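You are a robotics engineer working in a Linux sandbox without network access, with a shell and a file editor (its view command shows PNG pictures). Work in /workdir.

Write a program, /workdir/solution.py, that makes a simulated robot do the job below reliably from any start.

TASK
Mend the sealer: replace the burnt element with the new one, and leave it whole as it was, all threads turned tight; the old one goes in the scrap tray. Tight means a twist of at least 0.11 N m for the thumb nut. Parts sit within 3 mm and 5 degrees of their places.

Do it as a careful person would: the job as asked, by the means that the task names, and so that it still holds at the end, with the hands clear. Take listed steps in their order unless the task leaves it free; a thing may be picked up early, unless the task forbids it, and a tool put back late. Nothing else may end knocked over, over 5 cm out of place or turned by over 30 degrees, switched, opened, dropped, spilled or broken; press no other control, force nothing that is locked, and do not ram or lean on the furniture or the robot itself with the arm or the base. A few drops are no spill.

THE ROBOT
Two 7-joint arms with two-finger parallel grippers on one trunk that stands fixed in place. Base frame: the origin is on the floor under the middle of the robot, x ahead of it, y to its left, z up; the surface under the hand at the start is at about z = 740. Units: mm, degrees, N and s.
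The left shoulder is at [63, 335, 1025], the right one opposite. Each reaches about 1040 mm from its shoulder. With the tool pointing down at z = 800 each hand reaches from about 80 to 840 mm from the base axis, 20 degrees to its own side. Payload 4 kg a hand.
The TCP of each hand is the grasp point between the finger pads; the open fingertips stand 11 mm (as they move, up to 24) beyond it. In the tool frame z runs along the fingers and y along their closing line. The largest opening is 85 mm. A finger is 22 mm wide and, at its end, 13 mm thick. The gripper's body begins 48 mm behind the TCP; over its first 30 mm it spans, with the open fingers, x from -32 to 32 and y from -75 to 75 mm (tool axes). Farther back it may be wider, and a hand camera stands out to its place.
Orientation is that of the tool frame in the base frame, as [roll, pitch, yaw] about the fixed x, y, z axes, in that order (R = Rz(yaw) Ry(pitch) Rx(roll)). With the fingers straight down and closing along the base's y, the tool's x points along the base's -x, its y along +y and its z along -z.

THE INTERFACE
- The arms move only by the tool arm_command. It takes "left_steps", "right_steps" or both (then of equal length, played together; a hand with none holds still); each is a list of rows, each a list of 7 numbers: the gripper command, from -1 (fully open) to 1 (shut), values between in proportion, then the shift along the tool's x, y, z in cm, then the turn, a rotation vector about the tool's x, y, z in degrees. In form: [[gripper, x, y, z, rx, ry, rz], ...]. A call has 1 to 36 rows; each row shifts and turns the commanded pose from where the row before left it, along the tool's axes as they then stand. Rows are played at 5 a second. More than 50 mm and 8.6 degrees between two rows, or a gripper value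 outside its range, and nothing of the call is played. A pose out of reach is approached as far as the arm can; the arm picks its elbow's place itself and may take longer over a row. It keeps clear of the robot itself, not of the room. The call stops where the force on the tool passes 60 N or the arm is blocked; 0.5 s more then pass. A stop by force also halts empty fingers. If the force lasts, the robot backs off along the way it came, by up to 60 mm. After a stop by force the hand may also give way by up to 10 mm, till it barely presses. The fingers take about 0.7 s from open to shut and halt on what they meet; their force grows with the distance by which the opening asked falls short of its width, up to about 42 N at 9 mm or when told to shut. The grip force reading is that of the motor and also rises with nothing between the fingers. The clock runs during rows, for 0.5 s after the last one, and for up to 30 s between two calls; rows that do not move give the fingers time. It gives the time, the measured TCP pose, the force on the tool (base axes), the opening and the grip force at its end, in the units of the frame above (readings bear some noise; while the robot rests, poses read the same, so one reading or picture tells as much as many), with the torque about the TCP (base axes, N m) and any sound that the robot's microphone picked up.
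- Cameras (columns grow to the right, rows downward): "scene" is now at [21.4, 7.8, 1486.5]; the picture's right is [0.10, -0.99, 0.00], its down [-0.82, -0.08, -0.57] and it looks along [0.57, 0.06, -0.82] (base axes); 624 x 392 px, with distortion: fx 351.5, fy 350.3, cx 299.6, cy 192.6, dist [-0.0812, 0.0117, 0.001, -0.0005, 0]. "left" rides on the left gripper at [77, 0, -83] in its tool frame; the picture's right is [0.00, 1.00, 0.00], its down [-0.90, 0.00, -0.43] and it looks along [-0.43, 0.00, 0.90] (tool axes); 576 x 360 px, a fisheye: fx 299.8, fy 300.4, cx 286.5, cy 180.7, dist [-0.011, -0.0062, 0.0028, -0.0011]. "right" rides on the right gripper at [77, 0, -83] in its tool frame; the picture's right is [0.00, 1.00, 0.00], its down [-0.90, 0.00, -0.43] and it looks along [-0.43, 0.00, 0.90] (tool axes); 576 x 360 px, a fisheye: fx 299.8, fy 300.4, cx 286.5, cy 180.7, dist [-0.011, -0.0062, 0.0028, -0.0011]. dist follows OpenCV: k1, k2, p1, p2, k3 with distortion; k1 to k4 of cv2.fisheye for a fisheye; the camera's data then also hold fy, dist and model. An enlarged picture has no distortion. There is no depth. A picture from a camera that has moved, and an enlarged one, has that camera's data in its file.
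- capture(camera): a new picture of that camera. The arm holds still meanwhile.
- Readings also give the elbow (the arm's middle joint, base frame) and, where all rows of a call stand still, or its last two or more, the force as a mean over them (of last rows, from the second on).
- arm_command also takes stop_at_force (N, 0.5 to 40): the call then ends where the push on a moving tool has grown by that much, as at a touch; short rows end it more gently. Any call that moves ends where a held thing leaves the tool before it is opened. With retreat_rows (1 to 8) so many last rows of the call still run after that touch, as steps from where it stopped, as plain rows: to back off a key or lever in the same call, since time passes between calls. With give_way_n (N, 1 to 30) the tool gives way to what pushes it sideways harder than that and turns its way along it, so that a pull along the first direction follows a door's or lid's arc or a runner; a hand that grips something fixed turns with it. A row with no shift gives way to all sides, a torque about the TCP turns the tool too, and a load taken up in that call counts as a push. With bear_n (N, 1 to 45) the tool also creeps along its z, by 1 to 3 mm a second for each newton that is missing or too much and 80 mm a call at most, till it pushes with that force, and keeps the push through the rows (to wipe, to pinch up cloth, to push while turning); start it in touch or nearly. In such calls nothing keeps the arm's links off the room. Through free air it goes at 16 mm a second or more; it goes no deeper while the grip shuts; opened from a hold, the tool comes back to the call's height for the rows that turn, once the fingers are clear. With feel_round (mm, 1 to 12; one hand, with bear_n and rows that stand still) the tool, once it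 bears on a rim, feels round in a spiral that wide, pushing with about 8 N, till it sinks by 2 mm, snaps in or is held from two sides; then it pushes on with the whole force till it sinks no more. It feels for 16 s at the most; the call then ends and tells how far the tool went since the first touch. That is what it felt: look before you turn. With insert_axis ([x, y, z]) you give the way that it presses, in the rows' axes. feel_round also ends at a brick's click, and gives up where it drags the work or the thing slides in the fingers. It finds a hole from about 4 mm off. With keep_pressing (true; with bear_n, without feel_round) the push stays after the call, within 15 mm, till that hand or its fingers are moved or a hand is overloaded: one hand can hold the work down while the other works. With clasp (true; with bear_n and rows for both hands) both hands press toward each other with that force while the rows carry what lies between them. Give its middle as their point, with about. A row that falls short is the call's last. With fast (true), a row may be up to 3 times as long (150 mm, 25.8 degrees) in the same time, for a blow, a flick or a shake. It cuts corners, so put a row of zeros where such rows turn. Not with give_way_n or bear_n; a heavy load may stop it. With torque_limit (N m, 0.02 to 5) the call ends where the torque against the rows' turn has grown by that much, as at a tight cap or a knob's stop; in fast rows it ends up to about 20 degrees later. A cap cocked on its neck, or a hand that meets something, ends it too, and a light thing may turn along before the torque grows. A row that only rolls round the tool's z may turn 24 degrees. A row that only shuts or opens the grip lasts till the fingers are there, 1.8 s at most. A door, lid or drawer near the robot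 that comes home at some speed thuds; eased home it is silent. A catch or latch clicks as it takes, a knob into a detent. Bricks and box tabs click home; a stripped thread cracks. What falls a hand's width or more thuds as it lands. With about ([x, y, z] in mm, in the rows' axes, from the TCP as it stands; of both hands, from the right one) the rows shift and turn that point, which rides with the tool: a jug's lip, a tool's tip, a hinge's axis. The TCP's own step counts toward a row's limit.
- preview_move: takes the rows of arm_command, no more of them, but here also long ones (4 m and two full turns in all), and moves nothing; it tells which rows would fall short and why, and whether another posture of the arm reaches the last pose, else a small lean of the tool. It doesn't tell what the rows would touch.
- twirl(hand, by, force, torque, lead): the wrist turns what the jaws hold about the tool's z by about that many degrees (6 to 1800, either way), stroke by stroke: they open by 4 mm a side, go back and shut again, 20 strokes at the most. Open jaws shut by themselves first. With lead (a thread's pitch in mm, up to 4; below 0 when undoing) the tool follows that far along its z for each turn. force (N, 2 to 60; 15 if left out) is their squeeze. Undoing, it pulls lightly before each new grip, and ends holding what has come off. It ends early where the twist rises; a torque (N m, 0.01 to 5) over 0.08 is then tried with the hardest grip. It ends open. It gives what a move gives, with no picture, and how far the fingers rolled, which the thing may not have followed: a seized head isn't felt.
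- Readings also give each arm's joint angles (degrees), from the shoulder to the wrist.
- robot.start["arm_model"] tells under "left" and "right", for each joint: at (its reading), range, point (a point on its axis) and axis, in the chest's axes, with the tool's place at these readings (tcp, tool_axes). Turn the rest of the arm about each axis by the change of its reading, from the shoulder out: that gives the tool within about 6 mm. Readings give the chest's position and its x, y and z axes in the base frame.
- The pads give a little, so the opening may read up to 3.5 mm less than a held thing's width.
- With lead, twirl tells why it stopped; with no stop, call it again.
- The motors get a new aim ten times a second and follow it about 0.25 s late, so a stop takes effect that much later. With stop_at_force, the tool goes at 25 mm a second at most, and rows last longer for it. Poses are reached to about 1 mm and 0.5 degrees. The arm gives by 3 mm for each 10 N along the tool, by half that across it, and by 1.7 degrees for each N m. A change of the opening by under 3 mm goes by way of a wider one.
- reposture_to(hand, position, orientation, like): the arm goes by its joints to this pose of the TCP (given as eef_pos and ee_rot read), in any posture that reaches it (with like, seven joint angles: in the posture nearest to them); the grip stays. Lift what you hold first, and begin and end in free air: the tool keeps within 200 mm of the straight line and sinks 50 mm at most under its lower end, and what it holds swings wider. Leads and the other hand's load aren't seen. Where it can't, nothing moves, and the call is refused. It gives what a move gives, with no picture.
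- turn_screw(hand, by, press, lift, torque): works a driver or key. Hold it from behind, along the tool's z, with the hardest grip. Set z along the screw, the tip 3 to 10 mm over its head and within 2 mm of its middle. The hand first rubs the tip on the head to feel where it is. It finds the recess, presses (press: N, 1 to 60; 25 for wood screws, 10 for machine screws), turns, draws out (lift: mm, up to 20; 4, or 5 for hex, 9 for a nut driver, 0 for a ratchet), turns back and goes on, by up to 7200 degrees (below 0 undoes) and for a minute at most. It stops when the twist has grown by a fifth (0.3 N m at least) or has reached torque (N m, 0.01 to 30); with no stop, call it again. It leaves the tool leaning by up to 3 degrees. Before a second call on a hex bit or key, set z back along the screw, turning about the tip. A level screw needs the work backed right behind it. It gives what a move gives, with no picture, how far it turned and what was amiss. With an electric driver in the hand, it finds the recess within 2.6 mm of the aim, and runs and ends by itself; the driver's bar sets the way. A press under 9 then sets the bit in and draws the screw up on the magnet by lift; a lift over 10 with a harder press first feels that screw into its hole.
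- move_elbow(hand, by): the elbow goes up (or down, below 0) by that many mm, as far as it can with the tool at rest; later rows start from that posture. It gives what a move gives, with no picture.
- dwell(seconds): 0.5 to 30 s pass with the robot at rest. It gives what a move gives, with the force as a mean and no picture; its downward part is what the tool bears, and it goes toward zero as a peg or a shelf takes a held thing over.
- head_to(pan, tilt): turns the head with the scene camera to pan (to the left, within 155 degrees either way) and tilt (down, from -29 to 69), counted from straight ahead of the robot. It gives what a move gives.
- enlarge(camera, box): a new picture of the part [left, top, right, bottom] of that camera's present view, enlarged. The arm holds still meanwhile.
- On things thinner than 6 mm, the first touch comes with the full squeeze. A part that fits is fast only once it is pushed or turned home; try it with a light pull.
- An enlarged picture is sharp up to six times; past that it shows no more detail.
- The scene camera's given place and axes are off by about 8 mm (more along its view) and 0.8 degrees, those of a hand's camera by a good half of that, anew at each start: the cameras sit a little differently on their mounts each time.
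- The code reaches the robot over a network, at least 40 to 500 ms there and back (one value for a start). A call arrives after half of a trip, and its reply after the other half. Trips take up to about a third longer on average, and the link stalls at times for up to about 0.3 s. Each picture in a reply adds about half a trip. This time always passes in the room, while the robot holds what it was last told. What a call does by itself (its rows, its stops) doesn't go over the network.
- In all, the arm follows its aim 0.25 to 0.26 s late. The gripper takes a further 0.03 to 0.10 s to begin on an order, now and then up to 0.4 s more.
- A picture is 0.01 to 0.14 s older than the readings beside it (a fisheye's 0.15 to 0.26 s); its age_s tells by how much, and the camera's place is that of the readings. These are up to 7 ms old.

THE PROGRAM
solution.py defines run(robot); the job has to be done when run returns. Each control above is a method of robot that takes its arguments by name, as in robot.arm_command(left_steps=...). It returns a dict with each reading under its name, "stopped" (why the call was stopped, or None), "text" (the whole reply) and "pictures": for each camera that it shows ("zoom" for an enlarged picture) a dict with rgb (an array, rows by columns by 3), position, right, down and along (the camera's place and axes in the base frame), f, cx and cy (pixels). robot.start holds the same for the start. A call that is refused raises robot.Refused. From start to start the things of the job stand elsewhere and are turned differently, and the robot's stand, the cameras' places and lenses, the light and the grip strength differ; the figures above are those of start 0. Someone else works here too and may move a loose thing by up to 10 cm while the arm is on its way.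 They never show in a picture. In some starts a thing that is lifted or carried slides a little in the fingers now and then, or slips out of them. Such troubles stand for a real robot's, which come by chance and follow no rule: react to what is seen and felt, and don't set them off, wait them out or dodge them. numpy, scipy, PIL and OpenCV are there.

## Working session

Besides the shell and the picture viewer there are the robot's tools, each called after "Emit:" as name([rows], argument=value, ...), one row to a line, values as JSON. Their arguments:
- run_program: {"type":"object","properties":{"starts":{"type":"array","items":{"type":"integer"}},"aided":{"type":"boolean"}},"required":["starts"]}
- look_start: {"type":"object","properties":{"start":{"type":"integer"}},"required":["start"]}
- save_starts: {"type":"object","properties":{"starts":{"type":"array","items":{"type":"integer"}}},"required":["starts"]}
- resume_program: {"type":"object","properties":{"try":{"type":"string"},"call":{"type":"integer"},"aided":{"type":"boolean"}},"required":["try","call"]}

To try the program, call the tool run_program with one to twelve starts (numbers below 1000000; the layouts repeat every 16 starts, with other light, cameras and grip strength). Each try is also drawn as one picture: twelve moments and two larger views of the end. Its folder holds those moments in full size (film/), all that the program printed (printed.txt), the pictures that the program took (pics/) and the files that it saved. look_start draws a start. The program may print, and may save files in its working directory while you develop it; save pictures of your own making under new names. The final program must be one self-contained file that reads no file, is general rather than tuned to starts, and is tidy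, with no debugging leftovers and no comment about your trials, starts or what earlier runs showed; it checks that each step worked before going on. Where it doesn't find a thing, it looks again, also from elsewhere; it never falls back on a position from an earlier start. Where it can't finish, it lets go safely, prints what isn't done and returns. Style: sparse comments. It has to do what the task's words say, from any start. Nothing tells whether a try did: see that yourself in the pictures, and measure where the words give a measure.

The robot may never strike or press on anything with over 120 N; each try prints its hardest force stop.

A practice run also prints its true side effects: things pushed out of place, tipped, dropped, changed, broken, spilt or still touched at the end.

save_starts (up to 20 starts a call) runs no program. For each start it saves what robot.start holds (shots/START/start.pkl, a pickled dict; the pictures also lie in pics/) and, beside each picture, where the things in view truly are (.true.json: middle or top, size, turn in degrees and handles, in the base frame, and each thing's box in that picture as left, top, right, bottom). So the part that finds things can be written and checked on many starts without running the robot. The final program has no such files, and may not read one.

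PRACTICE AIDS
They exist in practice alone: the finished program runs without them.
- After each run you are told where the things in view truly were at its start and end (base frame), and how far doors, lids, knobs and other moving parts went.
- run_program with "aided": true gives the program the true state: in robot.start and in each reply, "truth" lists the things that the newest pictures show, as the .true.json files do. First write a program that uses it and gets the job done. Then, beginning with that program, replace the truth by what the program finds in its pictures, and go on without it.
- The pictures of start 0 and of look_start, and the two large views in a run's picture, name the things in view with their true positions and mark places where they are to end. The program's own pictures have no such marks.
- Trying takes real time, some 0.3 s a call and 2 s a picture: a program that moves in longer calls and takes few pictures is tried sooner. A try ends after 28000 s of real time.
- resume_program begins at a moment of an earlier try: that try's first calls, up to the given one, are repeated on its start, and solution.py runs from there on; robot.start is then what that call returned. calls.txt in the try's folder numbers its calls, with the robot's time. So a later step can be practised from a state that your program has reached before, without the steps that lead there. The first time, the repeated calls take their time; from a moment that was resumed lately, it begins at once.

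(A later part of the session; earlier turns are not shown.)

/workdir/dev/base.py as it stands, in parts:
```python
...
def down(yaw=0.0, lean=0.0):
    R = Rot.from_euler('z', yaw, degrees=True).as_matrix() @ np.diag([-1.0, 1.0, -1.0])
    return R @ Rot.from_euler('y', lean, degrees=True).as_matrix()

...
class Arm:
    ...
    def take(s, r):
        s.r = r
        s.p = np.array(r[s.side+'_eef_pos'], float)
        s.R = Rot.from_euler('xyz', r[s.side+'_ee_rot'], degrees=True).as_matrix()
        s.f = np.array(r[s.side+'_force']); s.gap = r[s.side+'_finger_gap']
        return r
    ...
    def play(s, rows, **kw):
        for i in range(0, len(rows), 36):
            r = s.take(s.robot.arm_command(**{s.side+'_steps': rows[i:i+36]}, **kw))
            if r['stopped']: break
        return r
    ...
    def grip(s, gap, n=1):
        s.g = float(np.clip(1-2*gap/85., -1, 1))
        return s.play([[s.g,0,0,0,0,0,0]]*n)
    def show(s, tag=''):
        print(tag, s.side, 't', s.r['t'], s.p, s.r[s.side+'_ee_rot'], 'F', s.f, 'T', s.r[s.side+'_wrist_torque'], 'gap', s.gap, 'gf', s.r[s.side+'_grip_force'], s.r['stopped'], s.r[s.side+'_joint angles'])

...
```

Emit:
run_program(starts=[0], aided=true)

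```text
start 0: the program ran to its end; ended at 25 s after 31 calls; force stops 0; side effects: none; picture: runs/002_start0/film.png
truly, at the start (base frame, mm): new element middle [385.0, 175.0, 756.0], turned -90.0 degrees; element cover middle [572.0, -10.0, 805.0], turned -90.0 degrees; thumb nut middle [584.0, 94.0, 818.0], turned -90.0 degrees; cover clip middle [559.0, 40.0, 810.0], turned -90.0 degrees; thumb nut middle [584.0, -114.0, 818.0], turned -90.0 degrees; cover clip middle [559.0, -60.0, 810.0], turned -90.0 degrees; burnt element middle [584.0, -10.0, 808.0], turned -90.0 degrees; scrap tray top [385.0, -155.0, 744.0], turned -90.0 degrees; scrap tray middle [385.0, -155.0, 752.0], turned -90.0 degrees
truly, at the end (base frame, mm): new element middle [385.0, 175.0, 756.0], turned -90.0 degrees; element cover middle [572.0, -10.0, 805.0], turned -90.0 degrees; thumb nut middle [584.0, 94.0, 818.0], turned -90.0 degrees; cover clip middle [559.0, 40.0, 810.0], turned -90.0 degrees; thumb nut middle [584.0, -114.0, 818.0], turned -90.0 degrees; cover clip middle [559.0, -60.0, 810.0], turned -90.0 degrees; burnt element middle [584.0, -10.0, 808.0], turned -90.0 degrees; scrap tray top [385.0, -155.0, 744.0], turned -90.0 degrees; scrap tray middle [385.0, -155.0, 752.0], turned -90.0 degrees; hardboard flange middle [425.0, 490.0, 761.0], turned -90.0 degrees; brake collar middle [575.0, 455.0, 748.0], turned -90.0 degrees; chopstick bundle middle [474.0, -408.0, 752.0], turned -89.0 degrees; leaflet middle [818.0, -108.0, 873.0], turned -100.0 degrees; chopstick bundle middle [483.0, -464.0, 752.0], turned -91.0 degrees; bronze bush middle [585.0, 530.0, 747.0], turned -90.0 degrees; hand nut middle [650.0, 490.0, 752.0], turned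 -90.0 degrees
t: 2.1
left_eef_pos: [296.4, 331.5, 1146.8]
left_ee_rot: [-179.9, 0.1, 180.0]
left_force: [-0.4, 0.6, -0.1]
left_wrist_torque: [0.05, -0.03, 0.01]
left_finger_gap: 85.3
left_grip_force: 0.1
left_joint angles: [19.6, -11.6, 15.3, 97.8, 2.9, 93.3, 175.6]
left_elbow: [-14.1, 363.4, 1435.9]
right_eef_pos: [360.2, -108.4, 1147.9]
right_ee_rot: [180.0, 0.0, 180.0]
right_force: [-0.4, -0.5, 0.7]
right_wrist_torque: [0.03, -0.01, 0.0]
right_finger_gap: 85.5
right_grip_force: 0.0
right_joint angles: [36.0, 8.1, -0.3, 79.0, 0.0, 92.9, 143.7]
right_elbow: [112.7, -302.5, 1441.1]
left joints allow a turn about the tool's z of: [0.0, -360.0]
chest position: [0.0, -0.0, 1024.5]
chest axes: [[1.0, 0.0001, 0.0], [-0.0001, 1.0, 0.0], [0.0, 0.0, 1.0]]
head pan, tilt: [5.8, 55.2]
dict_keys(['stopped', 'text', 't', 'left_eef_pos', 'left_ee_rot', 'left_force', 'left_wrist_torque', 'left_finger_gap', 'left_grip_force', 'left_joint angles', 'left_elbow', 'right_eef_pos', 'right_ee_rot', 'right_force', 'right_wrist_torque', 'right_finger_gap', 'right_grip_force', 'right_joint angles', 'right_elbow', "left joints allow a turn about the tool's z of", 'chest position', 'chest axes', 'head pan, tilt', 'truth', 'pictures']) dict_keys([])
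2.46 times; it has an f, cx and cy of its own
{'position': array([  21.4,    7.8, 1486.5]), 'right': array([ 0.1007, -0.9949,  0.    ]), 'down': array([-0.8174, -0.0828, -0.5702]), 'along': array([ 0.5673,  0.0574, -0.8215]), 'f': 864.1, 'cx': 131.0, 'cy': 456.6, 'age_s': 0.04, 'rgb': (388, 624, 3)}
 right t 11.4 [560.8 -33.5 902.3] [180.0, 0.0, 180.0] F [-0.3 -0.5  0.3] T [0.02, 0.0, -0.01] gap 85.5 gf 0.0 None [34.0, 43.6, 7.0, 68.5, -5.2, 68.2, 153.0]
{'position': array([484.9, -33.6, 986.5]), 'right': array([3.e-04, 1.e+00, 7.e-04]), 'down': array([ 9.023e-01, -6.000e-04,  4.311e-01]), 'along': array([ 4.311e-01,  5.000e-04, -9.023e-01]), 'f': 1383.3, 'cx': 485.0, 'cy': 283.8, 'age_s': 0.202, 'rgb': (576, 576, 3)}
 right t 15.9 [479.  -87.7 861.9] [179.7, 40.0, 179.8] F [0.4 0.2 0.3] T [-0.04, 0.01, -0.01] gap 85.5 gf 0.1 None [84.6, 38.6, 52.5, 129.5, 16.5, -5.7, 115.9]
 right t 20.5 [ 482.2 -148.9  995.8] [-179.8, 0.2, -179.9] F [-0.7 -0.8  0. ] T [-0.04, -0.02, -0.01] gap 85.5 gf 0.1 None [30.1, 22.8, 10.0, 87.4, -3.9, 70.1, 160.6]
 left t 23.2 [386.9 176.  849.4] [179.9, -0.1, 180.0] F [-0.4 -0.8 -0.4] T [0.01, -0.02, -0.02] gap 85.3 gf 0.0 None [29.4, 24.0, 5.7, 118.8, -3.8, 37.5, 158.8]
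```

```bash
cd /workdir; ls runs/002_start0 runs/002_start0/pics; cat runs/002_start0/calls.txt | cut -c1-200; cat > dev/mont.py <<'EOF'
import sys
from PIL import Image, ImageDraw
import os
out=sys.argv[1]; cols=int(sys.argv[2]); fs=sys.argv[3:]
ims=[Image.open(f).convert('RGB') for f in fs]
w=max(i.width for i in ims); h=max(i.height for i in ims)
W=Image.new('RGB',(w*cols,h*((len(ims)+cols-1)//cols)))
for k,i in enumerate(ims):
    ImageDraw.Draw(i).text((2,2),'/'.join(fs[k].split('/')[-3::2]),fill=(255,255,0),stroke_width=1,stroke_fill=(0,0,0))
    W.paste(i,(w*(k%cols),h*(k//cols)))
W.save(out)
EOF
```

```text
runs/002_start0:
calls.txt
film
film.png
pics
printed.txt
solution.py

runs/002_start0/pics:
000_left.json
000_left.png
000_right.json
000_right.png
000_scene.json
000_scene.png
003_scene.json
003_scene.png
004_zoom.json
004_zoom.png
005_zoom.json
005_zoom.png
006_zoom.json
006_zoom.png
007_zoom.json
007_zoom.png
008_zoom.json
008_zoom.png
009_zoom.json
009_zoom.png
010_zoom.json
010_zoom.png
013_right.json
013_right.png
014_right.json
014_right.png
015_zoom.json
015_zoom.png
016_right.json
016_right.png
017_zoom.json
017_zoom.png
018_right.json
018_right.png
019_zoom.json
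019_zoom.png
021_right.json
021_right.png
022_right.json
022_right.png
023_zoom.json
023_zoom.png
025_right.json
025_right.png
026_zoom.json
026_zoom.png
030_left.json
030_left.png
031_left.json
031_left.png
032_zoom.json
032_zoom.png
033_left.json
033_left.png
034_zoom.json
034_zoom.png
1 2.1 s arm_command
2 4.8 s arm_command
3 5.0 s capture
4 5.3 s enlarge
5 5.7 s enlarge
6 6.0 s enlarge
7 6.4 s enlarge
8 6.7 s enlarge
9 7.0 s enlarge
10 7.4 s enlarge
11 11.4 s arm_command
12 11.7 s capture
13 12.0 s capture
14 12.3 s enlarge
15 12.7 s capture
16 13.0 s enlarge
17 13.4 s capture
18 13.7 s enlarge
19 15.9 s arm_command
20 16.1 s capture
21 16.5 s capture
22 16.8 s enlarge
23 17.2 s capture
24 17.5 s enlarge
25 20.5 s arm_command
26 23.2 s arm_command
27 23.4 s capture
28 23.8 s capture
29 24.1 s enlarge
30 24.5 s capture
31 24.8 s enlarge
```

```bash
cd /workdir; P=runs/002_start0/pics; python3 dev/mont.py /tmp/a.png 3 $P/00[4-9]_zoom.png $P/010_zoom.png; python3 dev/mont.py /tmp/b.png 3 $P/013_right.png $P/01[579]_zoom.png $P/021_right.png $P/02[36]_zoom.png $P/030_left.png $P/034_zoom.png
```

```text
(no output)
```

View /tmp/a.png

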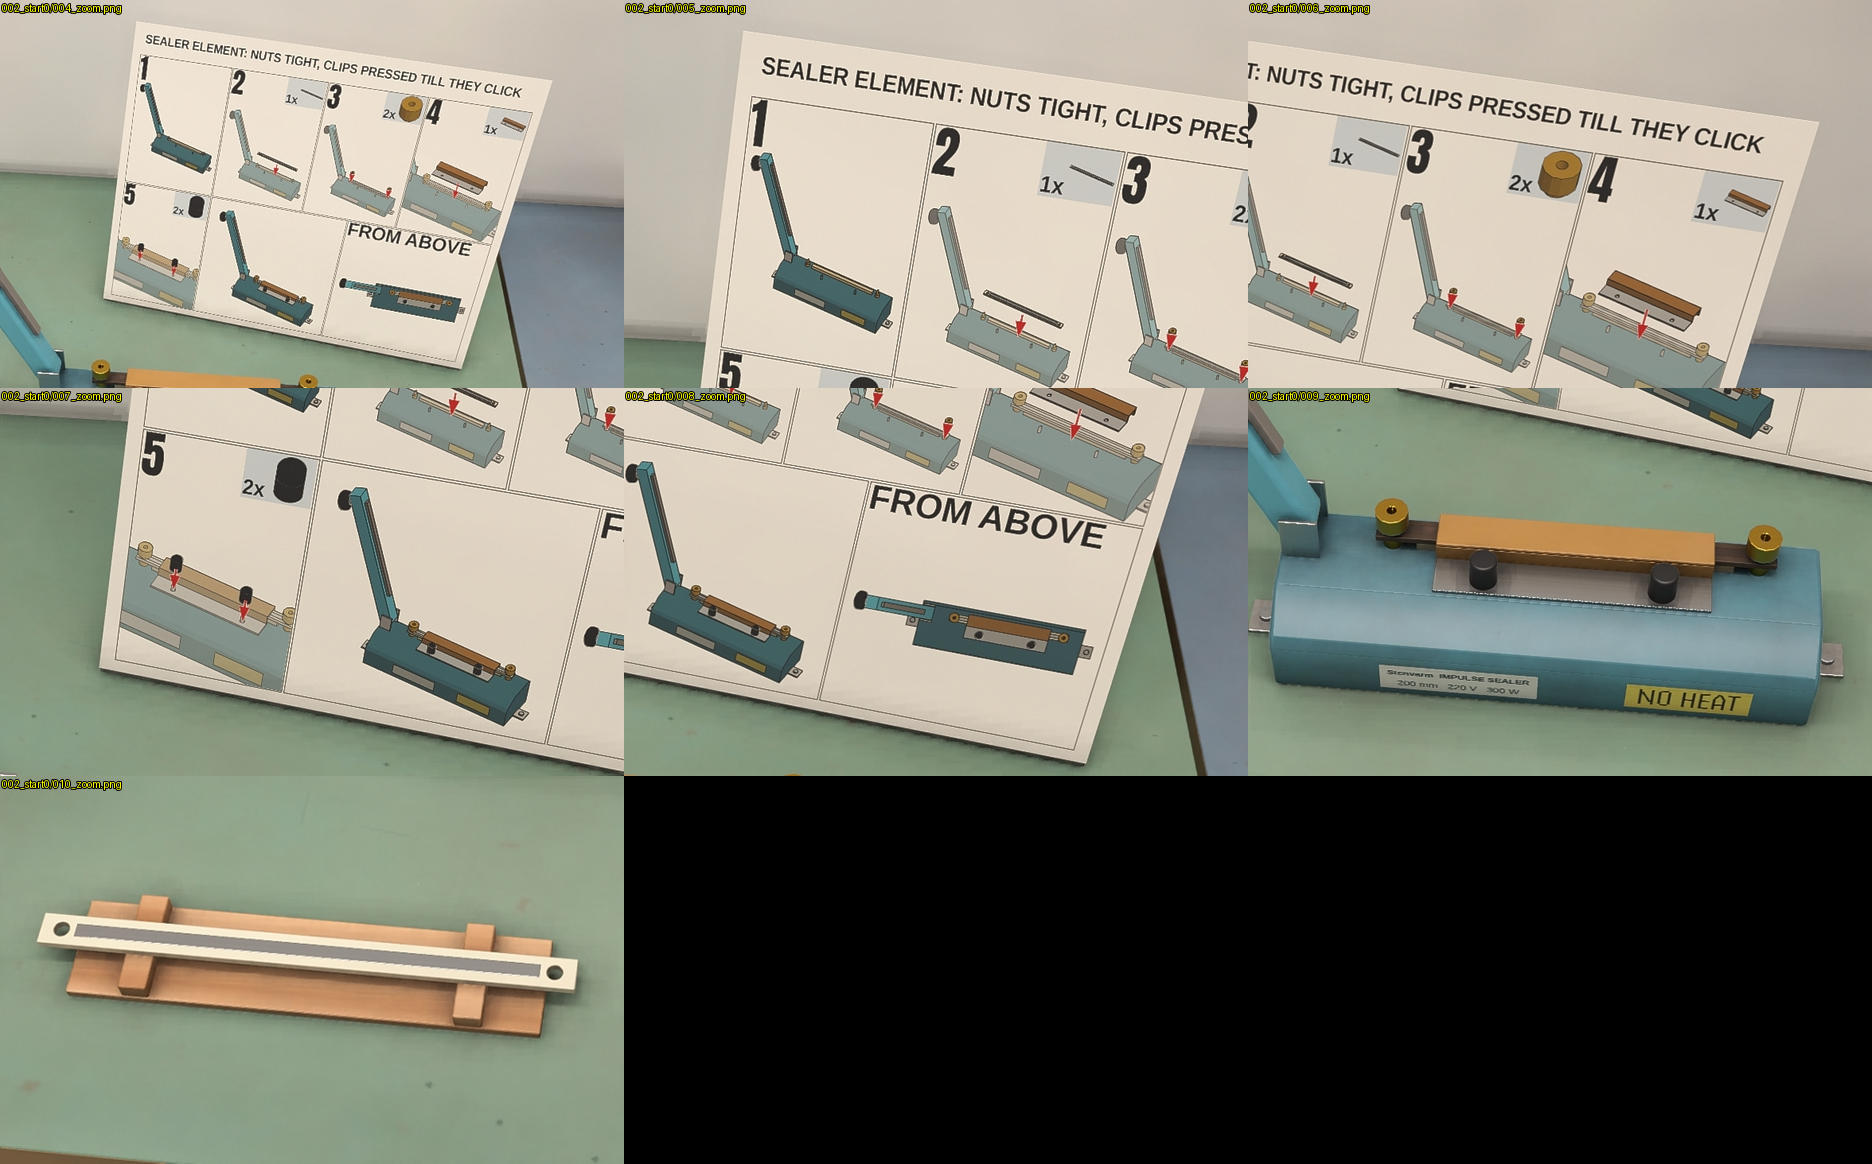

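View /tmp/b.png

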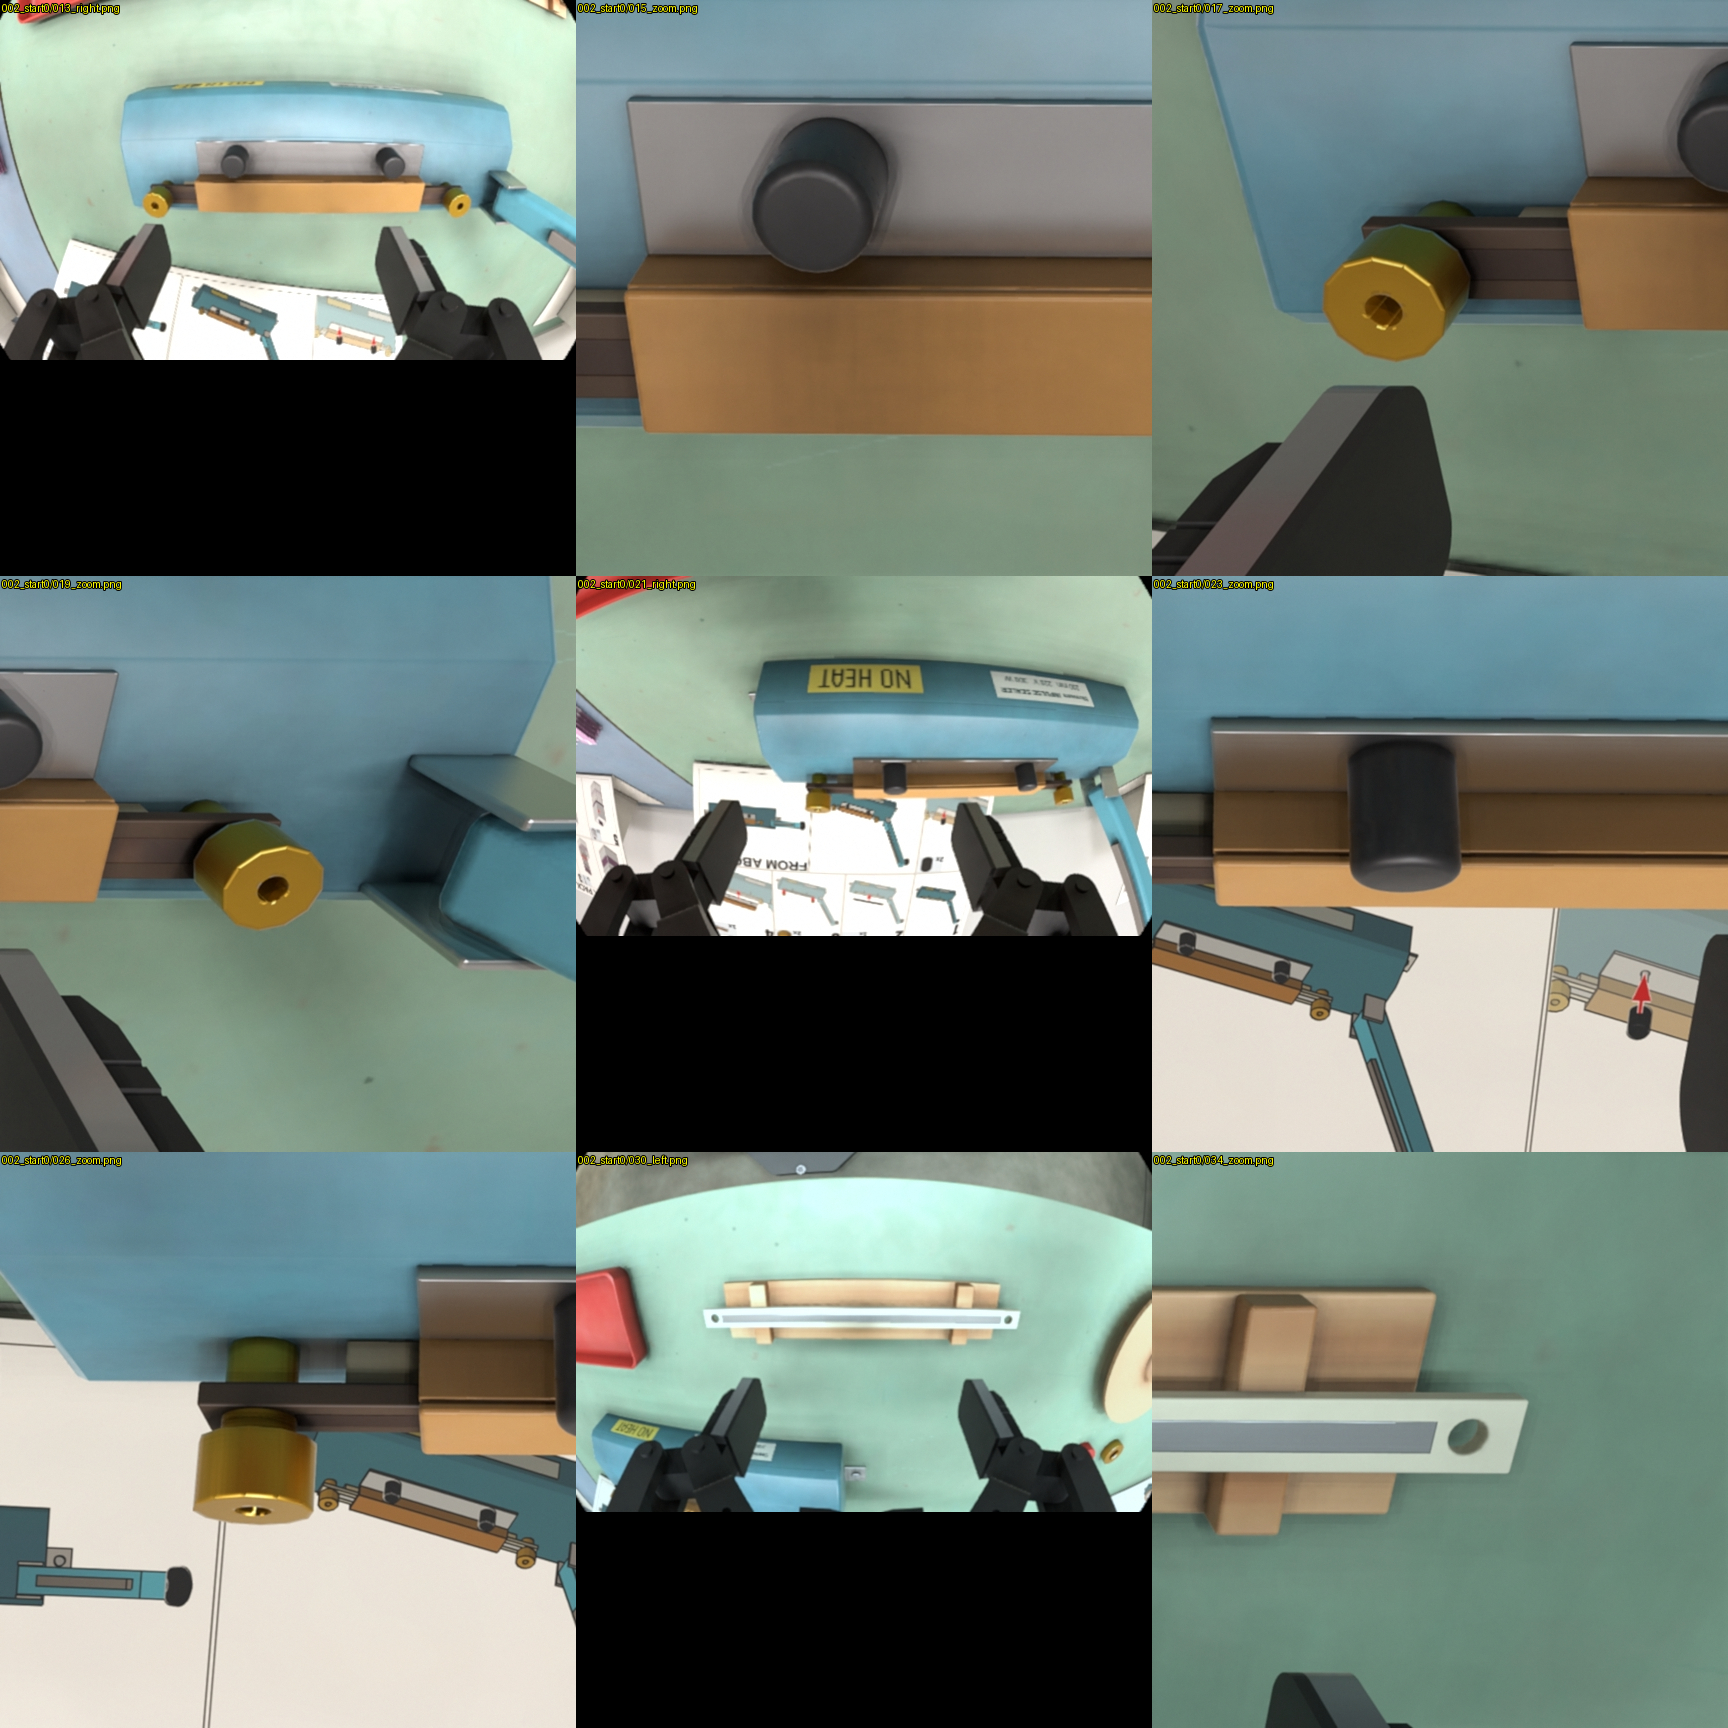

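```bash
cd /workdir; cat > dev/geo.py <<'EOF'
import json, numpy as np, cv2, sys
sys.path.insert(0,'/workdir/dev')
from base import project
def load(path):
    path=path.replace('.png','')
    d=json.load(open(path+'.json'))
    for k in ('position','right','down','along'): d[k]=np.array(d[k],float)
    d['rgb']=cv2.imread(path+'.png')[...,::-1].copy()
    return d
def ray(pic,uv):
    a=(uv[0]-pic['cx'])/pic['f']; b=(uv[1]-pic['cy'])/pic.get('fy',pic['f'])
    m=pic.get('model')
    if m=='fisheye':
        d=np.hypot(a,b); th=d; k=pic['dist']
        for _ in range(10): th=d/(1+k[0]*th**2+k[1]*th**4+k[2]*th**6+k[3]*th**8)
        a,b=a*np.tan(th)/d,b*np.tan(th)/d
    elif m=='radial':
        a,b=cv2.undistortPoints(np.array([[[a,b]]]),np.eye(3),np.array(pic['dist'],float))[0,0]
    v=a*pic['right']+b*pic['down']+pic['along']; return v/np.linalg.norm(v)
def onplane(pic,uv,val,ax=2):
    v=ray(pic,uv); return pic['position']+v*(val-pic['position'][ax])/v[ax]
EOF
python3 -c "
import sys; sys.path.insert(0,'dev')
from geo import *
np.set_printoptions(precision=1,suppress=True)
P='runs/002_start0/pics/'
z=load(P+'019_zoom')
print('nut top',onplane(z,(273,313),825))
print('brk',onplane(z,(410,181),798),onplane(z,(360,309),798))
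a=onplane(z,(410,181),798)
print(onplane(z,(527,246),a[0],0), onplane(z,(463,389),onplane(z,(360,309),798)[0],0))
print('plate',onplane(z,(117,97),801),'hood',onplane(z,(117,228),813),onplane(z,(97,325),813))
z=load(P+'017_zoom')
print('nut top',onplane(z,(1383-1152,311),825))
print('plate',onplane(z,(1570-1152,45),801),'hood',onplane(z,(1568-1152,208),813),onplane(z,(1587-1152,328),813))
print('body',onplane(z,(1200-1152,30),798),onplane(z,(1280-1152,312),798))
z=load(P+'015_zoom'); print('clip',onplane(z,(812-576,217),819))
s=load('shots/14/pics/000_scene')
for uv in [(1498-1248,443-392),(1508-1248,440-392),(1536-1248,522-392),(1547-1248,518-392)]: print(onplane(s,uv,584,0))
s=load('shots/9/pics/000_scene')
for uv in [(186,58),(198,54),(256,143),(268,138),(180,68)]: print(onplane(s,uv,484,0)-[0,-60,0])
z=load(P+'034_zoom')
print([onplane(z,(u-1152,v-1152),758) for u,v in [(1468,1436),(1448,1436),(1489,1436),(1468,1418),(1468,1455),(1528,1400),(1509,1472)]])
cv2.imwrite('/tmp/a.png',cv2.resize(s['rgb'][30:210,150:410,::-1],None,fx=4,fy=4,interpolation=cv2.INTER_CUBIC))
"; cat runs/002_start0/pics/019_zoom.json
```

```text
nut top [582.7  90.5 825. ]
brk [566.3 131.2 798. ] [598.  130.8 798. ]
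[566.3 130.8 828.4] [598.  130.4 828.8]
plate [546.5  63.  801. ] hood [570.1  62.7 813. ] [592.9  63.3 813. ]
nut top [ 581.1 -121.7  825. ]
plate [545.2 -94.1 801. ] hood [568.9 -94.3 813. ] [591.7 -94.1 813. ]
body [ 543.5 -155.7  798. ] [ 597.4 -155.5  798. ]
clip [555.2 -66.2 819. ]
[ 584.   378.5 1063.6]
[ 584.   350.4 1077.7]
[584.  288.3 826.1]
[584.  253.2 855.9]
[ 484.   268.7 1073.6]
[ 484.   246.6 1082.1]
[484.  176.4 843.4]
[484.  148.8 862.5]
[ 484.   284.9 1051.9]
[array([383.2, 274.2, 758. ]), array([383.2, 270.9, 758. ]), array([383.2, 277.7, 758. ]), array([379.9, 273.5, 758. ]), array([386.6, 275. , 758. ]), array([376.7, 282.7, 758. ]), array([389.8, 282.7, 758. ])]
{"position": [485.0, -33.6, 986.4], "right": [0.0004, 1.0, 0.0007], "down": [0.9024, -0.0007, 0.4311], "along": [0.4311, 0.0005, -0.9024], "f": 960.0, "cx": -360.9, "cy": 218.3, "age_s": 0.199}
```

View /workdir/runs/002_start0/film.png

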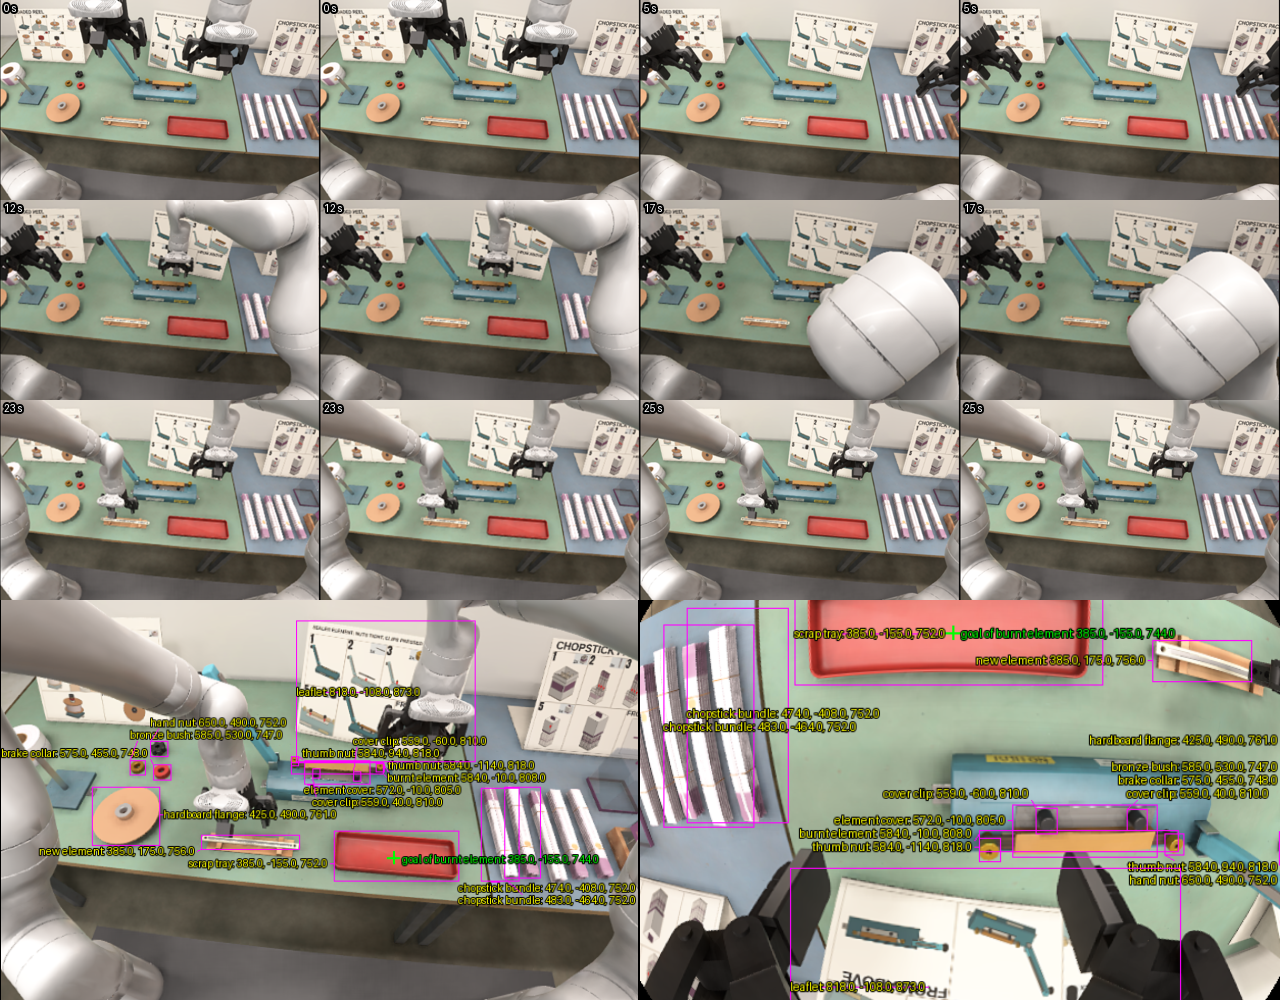

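```bash
cd /workdir; cat dev/base.py > solution.py; cat >> solution.py <<'EOF'

def run(robot):
    np.set_printoptions(precision=2,suppress=True)
    print(robot.start['truth'][:2])
    L, R = Arm(robot,'left'), Arm(robot,'right')
    L.go([300,400,1150], down()); L.show()
    L.take(robot.dwell(seconds=1)); L.show('dw')
    L.play([[-1,0,0,0,0,0,0]]); L.show('zero')
    L.play([[-1,0,0,0,0,0,0]]); L.show('zero')
    def go(p,Q,**kw):
        R.go(p,Q,**kw); print(p, 'err',R.p-p, Rot.from_matrix(R.R@Q.T).as_rotvec(degrees=True)); R.show()
    go([480,-100,900],down())
    R.take(robot.dwell(seconds=1)); R.show('dw')
    R.play([[-1,0,0,0,0,0,0]]); R.show('zero')
    R.play([[-1,0,0,0,0,0,0]]); R.show('zero')
    for i in range(3): go([480,-100,900],down())
    for i in range(3): go([584,-114,880],down(90))
    for i in range(3): go([584,-114,860],down(90))
    for i in range(3): go([584.5,-114,860],down(90))
    for i in range(2): go([470,-250,860],down(90))
    print(R.r['text'])
    for gap in (0,16,30):
        R.grip(gap); R.show('grip')
        go([470,-250,785],down(90))
        R.go([470,-250,745],down(90),stop_at_force=4,step=4); R.show('touch'); print(R.r['text'][:300])
        R.take(robot.dwell(seconds=1)); R.show('dw')
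        go([470,-250,800],down(90))
        robot.capture(camera='right')
        robot.enlarge(camera='right',box=[200,180,380,360])
EOF
```

```text
(no output)
```

Emit:
run_program(starts=[0], aided=true)

```text
start 0: the program ran to its end; ended at 53 s after 44 calls; force stops 0; side effects: none; picture: runs/003_start0/film.png
truly, at the start (base frame, mm): new element middle [385.0, 175.0, 756.0], turned -90.0 degrees; element cover middle [572.0, -10.0, 805.0], turned -90.0 degrees; thumb nut middle [584.0, 94.0, 818.0], turned -90.0 degrees; cover clip middle [559.0, 40.0, 810.0], turned -90.0 degrees; thumb nut middle [584.0, -114.0, 818.0], turned -90.0 degrees; cover clip middle [559.0, -60.0, 810.0], turned -90.0 degrees; burnt element middle [584.0, -10.0, 808.0], turned -90.0 degrees; scrap tray top [385.0, -155.0, 744.0], turned -90.0 degrees; scrap tray middle [385.0, -155.0, 752.0], turned -90.0 degrees
truly, at the end (base frame, mm): new element middle [385.0, 175.0, 756.0], turned -90.0 degrees; element cover middle [572.0, -10.0, 805.0], turned -90.0 degrees; thumb nut middle [584.0, 94.0, 818.0], turned -90.0 degrees; cover clip middle [559.0, 40.0, 810.0], turned -90.0 degrees; thumb nut middle [584.0, -114.0, 818.0], turned -90.0 degrees; cover clip middle [559.0, -60.0, 810.0], turned -90.0 degrees; burnt element middle [584.0, -10.0, 808.0], turned -90.0 degrees; scrap tray top [385.0, -155.0, 744.0], turned -90.0 degrees; scrap tray middle [385.0, -155.0, 752.0], turned -90.0 degrees; chopstick bundle middle [474.0, -408.0, 752.0], turned -89.0 degrees; chopstick bundle middle [483.0, -464.0, 752.0], turned -91.0 degrees; leaflet middle [818.0, -108.0, 873.0], turned -100.0 degrees; chopstick bundle middle [474.0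, -524.0, 752.0], turned -90.0 degrees; chopstick bundle middle [485.0, -578.0, 752.0], turned -91.0 degrees; hardboard flange middle [425.0, 490.0, 761.0], turned -90.0 degrees; chopstick bundle middle [492.0, -637.0, 752.0], turned -89.0 degrees
79.5, -0.2, -104.5] F [0.4 0.2 0.1] T [-0.01, -0.04, -0.02] gap 16.3 gf 0.1 None [-14.6, 94.2, -116.2, 96.0, 91.2, 116.7, 175.3]
[470, -250, 785] err [37.1 72.4 49.9] [ -0.14   0.52 -14.5 ]
 right t 40.8 [ 507.1 -177.6  834.9] [179.5, -0.2, -104.5] F [ 0.  -0.3 -0.3] T [0.01, 0.01, 0.0] gap 16.3 gf 0.1 None [-14.8, 94.3, -116.2, 96.3, 91.1, 116.6, 175.2]
touch right t 42.3 [ 502.9 -186.8  829.7] [179.2, -0.9, -104.5] F [-0.8 -0.4  0.4] T [0.02, -0.01, -0.01] gap 16.3 gf 0.2 None [-15.6, 95.2, -116.2, 97.4, 91.1, 117.4, 175.0]
t: 42.3
left_eef_pos: [300.7, 400.6, 1147.9]
left_ee_rot: [180.0, 0.0, 180.0]
left_force: [-0.1, 0.5, -0.3]
left_wrist_torque: [0.01, 0.0, 0.0]
left_finger_gap: 85.3
left_grip_force: 0.0
left_joint angles: [52.1, -17.9, 47.6, 96.8, 13.1, 95.3, 175.3]
left_elbow: [-8.5, 432.8, 1426.4]
right_eef_pos: 
dw right t 44.0 [ 503.  -186.7  830. ] [179.2, -0.9, -104.5] F [0.2 0.3 0.1] T [0.02, 0.01, 0.0] gap 16.3 gf 0.1 None [-15.6, 95.1, -116.2, 97.4, 91.1, 117.4, 175.0]
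[470, -250, 800] err [32.  61.9 28.9] [ -0.79   0.91 -14.51]
 right t 45.0 [ 502.  -188.1  828.9] [179.2, -0.9, -104.5] F [ 0.2 -1.2 -0.1] T [-0.03, 0.0, 0.02] gap 16.3 gf 0.1 None [-15.9, 95.3, -116.2, 97.7, 91.1, 117.4, 175.0]
grip right t 46.8 [ 502.1 -188.   829. ] [179.2, -0.9, -104.5] F [-0.2  0.1 -0.8] T [0.01, 0.0, 0.0] gap 30.4 gf 0.1 None [-15.9, 95.2, -116.2, 97.7, 91.1, 117.4, 175.0]
[470, -250, 785] err [31.5 60.6 43.9] [ -0.79   0.91 -14.51]
 right t 47.7 [ 501.5 -189.4  828.9] [179.2, -0.9, -104.5] F [ 0.3  0.1 -0.7] T [0.01, 0.01, -0.01] gap 30.4 gf 0.0 None [-16.1, 95.2, -116.1, 97.9, 91.0, 117.3, 174.9]
touch right t 49.3 [ 497.8 -197.5  824.8] [178.8, -1.0, -104.5] F [-0.6 -0.9  0. ] T [-0.03, 0.01, 0.0] gap 30.4 gf 0.0 None [-17.3, 95.7, -115.9, 98.7, 90.6, 117.3, 175.1]
t: 49.3
left_eef_pos: [300.7, 400.6, 1147.9]
left_ee_rot: [180.0, 0.0, 180.0]
left_force: [-0.3, -0.1, -0.7]
left_wrist_torque: [-0.01, 0.05, 0.02]
left_finger_gap: 85.3
left_grip_force: 0.0
left_joint angles: [52.2, -17.9, 47.6, 96.8, 13.1, 95.3, 175.3]
left_elbow: [-8.5, 432.8, 1426.4]
right_eef_p
dw right t 51.0 [ 497.9 -197.5  824.9] [178.8, -1.0, -104.5] F [-1.2 -0.3 -0.9] T [-0.02, 0.02, 0.0] gap 30.4 gf 0.0 None [-17.2, 95.7, -115.9, 98.7, 90.6, 117.3, 175.1]
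[470, -250, 800] err [27.9 52.5 24.9] [ -0.84   1.32 -14.51]
 right t 52.0 [ 497.9 -197.5  824.9] [178.8, -1.0, -104.5] F [0.  0.6 0.2] T [-0.02, -0.05, 0.02] gap 30.4 gf 0.0 None [-17.2, 95.7, -115.9, 98.7, 90.6, 117.3, 175.1]
```

```bash
cd /workdir; head -75 runs/003_start0/printed.txt | cut -c1-330
```

```text
[{'name': 'new element', 'centre': [385.0, 175.0, 756.0], 'size': [226.0, 14.0, 4.0], 'yaw': -90.0, 'tilt': 0, 'foot_top_z': [754.0, 758.0]}, {'name': 'element cover', 'centre': [572.0, -10.0, 805.0], 'size': [156.0, 46.0, 15.0], 'yaw': -90.0, 'tilt': 0, 'foot_top_z': [798.0, 813.0]}]
 left t 2.6 [ 301.1  400.5 1148. ] [-179.8, -0.1, 179.9] F [ 1.7 -0.1  0.4] T [0.0, 0.05, 0.01] gap 85.3 gf 0.1 None [52.5, -17.8, 48.0, 96.6, 13.0, 95.4, 175.5]
dw left t 4.3 [ 300.6  400.7 1147.9] [180.0, 0.0, 180.0] F [-0.1  0.8 -0.6] T [0.0, -0.05, -0.05] gap 85.3 gf 0.1 None [52.1, -17.9, 47.6, 96.8, 13.1, 95.4, 175.3]
zero left t 5.2 [ 300.6  400.7 1147.9] [180.0, 0.0, 180.0] F [-0.2  0.  -1. ] T [0.0, -0.01, -0.02] gap 85.3 gf 0.1 None [52.1, -17.9, 47.6, 96.8, 13.1, 95.4, 175.3]
zero left t 6.2 [ 300.6  400.7 1147.9] [180.0, 0.0, 180.0] F [ 1.2  0.8 -0.3] T [-0.02, -0.02, 0.01] gap 85.3 gf 0.0 None [52.1, -17.9, 47.6, 96.8, 13.1, 95.4, 175.3]
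[480, -100, 900] err [ 0.6  1.7 -0.3] [-0.   0.2 -0. ]
 right t 8.3 [480.6 -98.3 899.7] [-180.0, -0.2, 180.0] F [-0.1  0.8  0.2] T [-0.02, 0.01, 0.01] gap 85.5 gf 0.1 None [29.3, 31.4, 1.0, 92.3, -0.7, 56.5, 151.9]
dw right t 10.0 [480.3 -98.4 900.1] [-180.0, 0.0, 180.0] F [-0.3 -0.8 -0.6] T [0.01, -0.01, -0.02] gap 85.5 gf 0.1 None [29.4, 31.3, 1.0, 92.5, -0.6, 56.2, 151.8]
zero right t 10.9 [480.2 -98.5 900.1] [-180.0, 0.0, 180.0] F [ 0.1  0.  -0.2] T [-0.02, -0.02, 0.03] gap 85.5 gf 0.0 None [29.4, 31.3, 1.0, 92.5, -0.6, 56.2, 151.8]
zero right t 11.9 [480.3 -98.4 900.1] [-180.0, 0.0, 180.0] F [ 1. -1.  0.] T [0.01, -0.02, -0.04] gap 85.5 gf 0.1 None [29.4, 31.3, 1.0, 92.5, -0.6, 56.2, 151.8]
[480, -100, 900] err [-0.7 -0.4 -0.2] [-0.  0. -0.]
 right t 12.8 [ 479.3 -100.4  899.8] [-180.0, 0.0, 180.0] F [-0.4 -0.2  0.2] T [0.0, 0.0, 0.02] gap 85.5 gf 0.0 None [29.2, 31.1, 1.0, 92.9, -0.6, 56.0, 152.0]
[480, -100, 900] err [ 0.6 -0.4  1.3] [-0.  0. -0.]
 right t 13.7 [ 480.6 -100.4  901.3] [-180.0, 0.0, 180.0] F [-0.7  0.  -0.3] T [0.02, 0.0, -0.01] gap 85.5 gf 0.0 None [29.1, 31.1, 1.0, 92.6, -0.6, 56.3, 152.0]
[480, -100, 900] err [-0.3 -0.4 -0.9] [-0.  0. -0.]
 right t 14.7 [ 479.7 -100.4  899.1] [-180.0, 0.0, 180.0] F [0.8 0.4 0.9] T [0.0, 0.01, -0.02] gap 85.5 gf 0.0 None [29.1, 31.2, 0.9, 92.9, -0.6, 56.0, 152.0]
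[584, -114, 880] err [-24.8   3.8   4.2] [  0.12   0.08 -21.7 ]
 right t 18.1 [ 559.2 -110.2  884.2] [179.9, 0.1, -111.7] F [ 0.5 -0.1 -0.5] T [-0.01, 0.0, 0.03] gap 85.5 gf 0.0 None [-6.1, 84.4, -110.9, 77.7, 88.7, 111.5, 175.4]
[584, -114, 880] err [-25.2   4.2   4.3] [  0.1   -0.02 -21.7 ]
 right t 19.1 [ 558.8 -109.8  884.3] [-180.0, 0.1, -111.7] F [ 0.3  0.  -0.1] T [0.0, -0.01, -0.03] gap 85.5 gf 0.2 None [-6.0, 84.3, -110.8, 77.7, 88.7, 111.5, 175.4]
[584, -114, 880] err [-25.2   4.2   4.2] [  0.1   -0.02 -21.7 ]
 right t 20.0 [ 558.8 -109.8  884.2] [-180.0, 0.1, -111.7] F [ 0.4 -0.2  0.4] T [0.02, 0.0, 0.01] gap 85.5 gf 0.0 None [-6.0, 84.3, -110.8, 77.7, 88.7, 111.5, 175.4]
[584, -114, 860] err [-25.2   4.2  24.2] [  0.1   -0.02 -21.7 ]
 right t 21.0 [ 558.8 -109.8  884.2] [-180.0, 0.1, -111.7] F [-1.2 -0.4  0.4] T [0.0, 0.03, 0.0] gap 85.5 gf 0.1 None [-6.0, 84.3, -110.8, 77.7, 88.7, 111.5, 175.4]
[584, -114, 860] err [-25.2   4.2  24.2] [  0.1   -0.02 -21.7 ]
 right t 21.9 [ 558.8 -109.8  884.2] [-180.0, 0.1, -111.7] F [0.3 0.2 0.3] T [-0.02, -0.03, 0.02] gap 85.5 gf 0.0 None [-6.0, 84.3, -110.8, 77.7, 88.7, 111.5, 175.4]
[584, -114, 860] err [-25.2   4.2  24.2] [  0.1   -0.02 -21.7 ]
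 right t 22.8 [ 558.8 -109.8  884.2] [-180.0, 0.1, -111.7] F [ 0.2 -0.3  0.2] T [-0.01, 0.02, 0.0] gap 85.5 gf 0.0 None [-6.0, 84.3, -110.8, 77.7, 88.7, 111.5, 175.4]
[584.5, -114, 860] err [-25.7   4.1  24.2] [  0.1   -0.02 -21.7 ]
 right t 23.8 [ 558.8 -109.9  884.2] [-180.0, 0.1, -111.7] F [ 0.5 -0.8 -0.1] T [0.02, 0.0, 0.03] gap 85.5 gf 0.1 None [-6.0, 84.3, -110.8, 77.7, 88.7, 111.5, 175.4]
[584.5, -114, 860] err [-25.7   4.1  24.2] [  0.1   -0.02 -21.7 ]
 right t 24.7 [ 558.8 -109.9  884.2] [-180.0, 0.1, -111.7] F [-0.8 -0.6 -0.2] T [0.01, 0.0, -0.02] gap 85.5 gf 0.2 None [-6.0, 84.3, -110.8, 77.7, 88.7, 111.5, 175.4]
[584.5, -114, 860] err [-25.7   4.2  24.2] [  0.1   -0.02 -21.7 ]
 right t 25.6 [ 558.8 -109.8  884.2] [-180.0, 0.1, -111.7] F [ 0.  -0.4 -0.7] T [0.01, -0.01, -0.02] gap 85.5 gf 0.0 None [-6.0, 84.3, -110.8, 77.7, 88.7, 111.5, 175.4]
[470, -250, 860] err [ 74.5 122.2  20.6] [  0.1   -0.02 -19.2 ]
 right t 26.6 [ 544.5 -127.8  880.6] [-180.0, 0.1, -109.2] F [ 0.2  0.2 -0.5] T [0.02, 0.03, -0.01] gap 85.5 gf 0.0 None [-7.0, 88.7, -117.5, 82.9, 92.3, 117.3, 175.2]
[470, -250, 860] err [ 72.9 120.   19.6] [  0.    0.  -18.7]
 right t 27.5 [ 542.9 -130.   879.6] [180.0, 0.0, -108.7] F [-0.2  0.1  0.3] T [-0.07, 0.0, -0.03] gap 85.5 gf 0.1 None [-7.3, 88.8, -117.3, 83.4, 92.1, 117.3, 175.4]
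t: 27.5
left_eef_pos: [300.7, 400.6, 1147.9]
left_ee_rot: [180.0, 0.0, 180.0]
left_force: [0.0, 0.1, -0.7]
left_wrist_torque: [0.0, 0.01, 0.0]
left_finger_gap: 85.3
left_grip_force: 0.0
left_joint angles: [52.2, -17.9, 47.6, 96.8, 13.1, 95.3, 175.3]
left_elbow: [-8.5, 432.8, 1426.4]
right_eef_pos: [542.9, -130.0, 879.6]
right_ee_rot: [180.0, 0.0, -108.7]
right_force: [-0.2, 0.1, 0.3]
right_wrist_torque: [-0.07, 0.0, -0.03]
right_finger_gap: 85.5
right_grip_force: 0.1
right_joint angles: [-7.3, 88.8, -117.3, 83.4, 92.1, 117.3, 175.4]
right_elbow: [477.0, -398.4, 1038.6]
right hand out of reach, approached as far as the arm can: row 1 (row 1: joint 6, 7 at its end (1 is at the shoulder); short by 33.0 mm and 4.0 degrees)
right joints allow a turn about the tool's z of: [350.0, 0.0]
chest position: [0.0, -0.0, 1024.5]
chest axes: [[1.0, 0.0, 0.0], [0.0, 1.0, 0.0], [0.0, 0.0, 1.0]]
head pan, tilt: [5.8, 55.2]
grip right t 29.2 [ 542.9 -129.9  879.6] [180.0, 0.0, -108.7] F [ 0.1 -0.4 -0.4] T [-0.02, -0.02, 0.02] gap 0.0 gf 33.4 None [-7.3, 88.8, -117.3, 83.4, 92.1, 117.3, 175.4]
[470, -250, 785] err [ 67.  110.   88.5] [ -0.02  -0.1  -17.9 ]
 right t 30.2 [ 537.  -140.   873.5] [-179.9, 0.0, -107.9] F [0.7 0.  0. ] T [0.01, 0.04, -0.05] gap 0.0 gf 33.7 None [-8.9, 89.5, -117.1, 86.0, 91.6, 117.1, 175.4]
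touch right t 35.2 [ 507.9 -176.2  835.8] [179.5, -0.2, -104.5] F [ 0.3 -0.2  0.1] T [0.01, -0.01, -0.04] gap 0.0 gf 33.4 None [-14.6, 94.3, -116.2, 96.0, 91.2, 116.7, 175.2]
t: 35.2
left_eef_pos: [300.7, 400.5, 1147.9]
left_ee_rot: [180.0, 0.0, 180.0]
left_force: [-0.1, 0.2, 0.5]
left_wrist_torque: [-0.02, 0.01, 0.05]
left_finger_gap: 85.3
left_grip_force: 0.0
left_joint angles: [52.2, -17.9, 47.6, 96.8, 13.1, 95.3, 175.3]
left_elbow: [-8.5, 432.8, 1426.4]
right_eef_pos
dw right t 36.9 [ 507.9 -176.1  835.9] [179.5, -0.2, -104.5] F [-0.7 -0.2 -0.1] T [-0.04, -0.03, 0.02] gap 0.0 gf 33.8 None [-14.6, 94.2, -116.2, 96.0, 91.2, 116.7, 175.3]
```

```bash
cd /workdir; cat dev/base.py > solution.py; cat >> solution.py <<'EOF'

def run(robot):
    np.set_printoptions(precision=2,suppress=True,linewidth=200)
    L, R = Arm(robot,'left'), Arm(robot,'right')
    L.go([300,400,1150], down())
    cmd=[R.p.copy(),R.R.copy()]
    def go(way,n0=0,**kw):
        R.p,R.R=cmd
        rows=R.rows(way,R.g,kw.pop('step',40))+[[R.g,0,0,0,0,0,0]]*n0
        R.play(rows,**kw); p,Q=way[-1]; cmd[:]=[np.array(p,float),Q]
        print(np.array(p), 'err',R.p-p, Rot.from_matrix(R.R@Q.T).as_rotvec(degrees=True), R.r['t'],R.r['right_joint angles'],R.r['stopped'])
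    go([([480,-100,900],down(-90)),([480,-100,900],down(-180)),([480,-100,900],down(-270))])
    D=down(-270)
    p=np.array([480.,-100,900])
    go([(p,D)],2)
    for ax in range(3):
        for d in (0.3,0.3,0.3,0.3,0.3,-0.3,-0.3,-0.3,-0.3,-0.3,1,-1,3,-3,10,-10):
            p=p.copy(); p[ax]+=d; go([(p,D)],1)
    rng=np.random.default_rng(0)
    for i in range(6):
        go([(p+rng.uniform(-50,50,3),D)],2); go([(p,D)],2)
    for i in range(4):
        go([(p+rng.uniform(-50,50,3),D)],0); go([(p+[0,0,10],D)],0); go([(p,D)],2,step=2)
    go([([470,-250,860],D)])
    for gap in (0,16,30):
        R.grip(gap); R.show('grip')
        go([([470,-250,785],D)])
        go([([470,-250,745],D)],stop_at_force=4,step=4); R.show('touch'); print(R.r['text'][-500:])
        R.take(robot.dwell(seconds=1)); R.show('dw')
        cmd[0]=R.p.copy()
        go([([470,-250,800],D)],2)
        robot.capture(camera='right')
        robot.enlarge(camera='right',box=[200,180,380,360])
EOF
```

```text
(no output)
```

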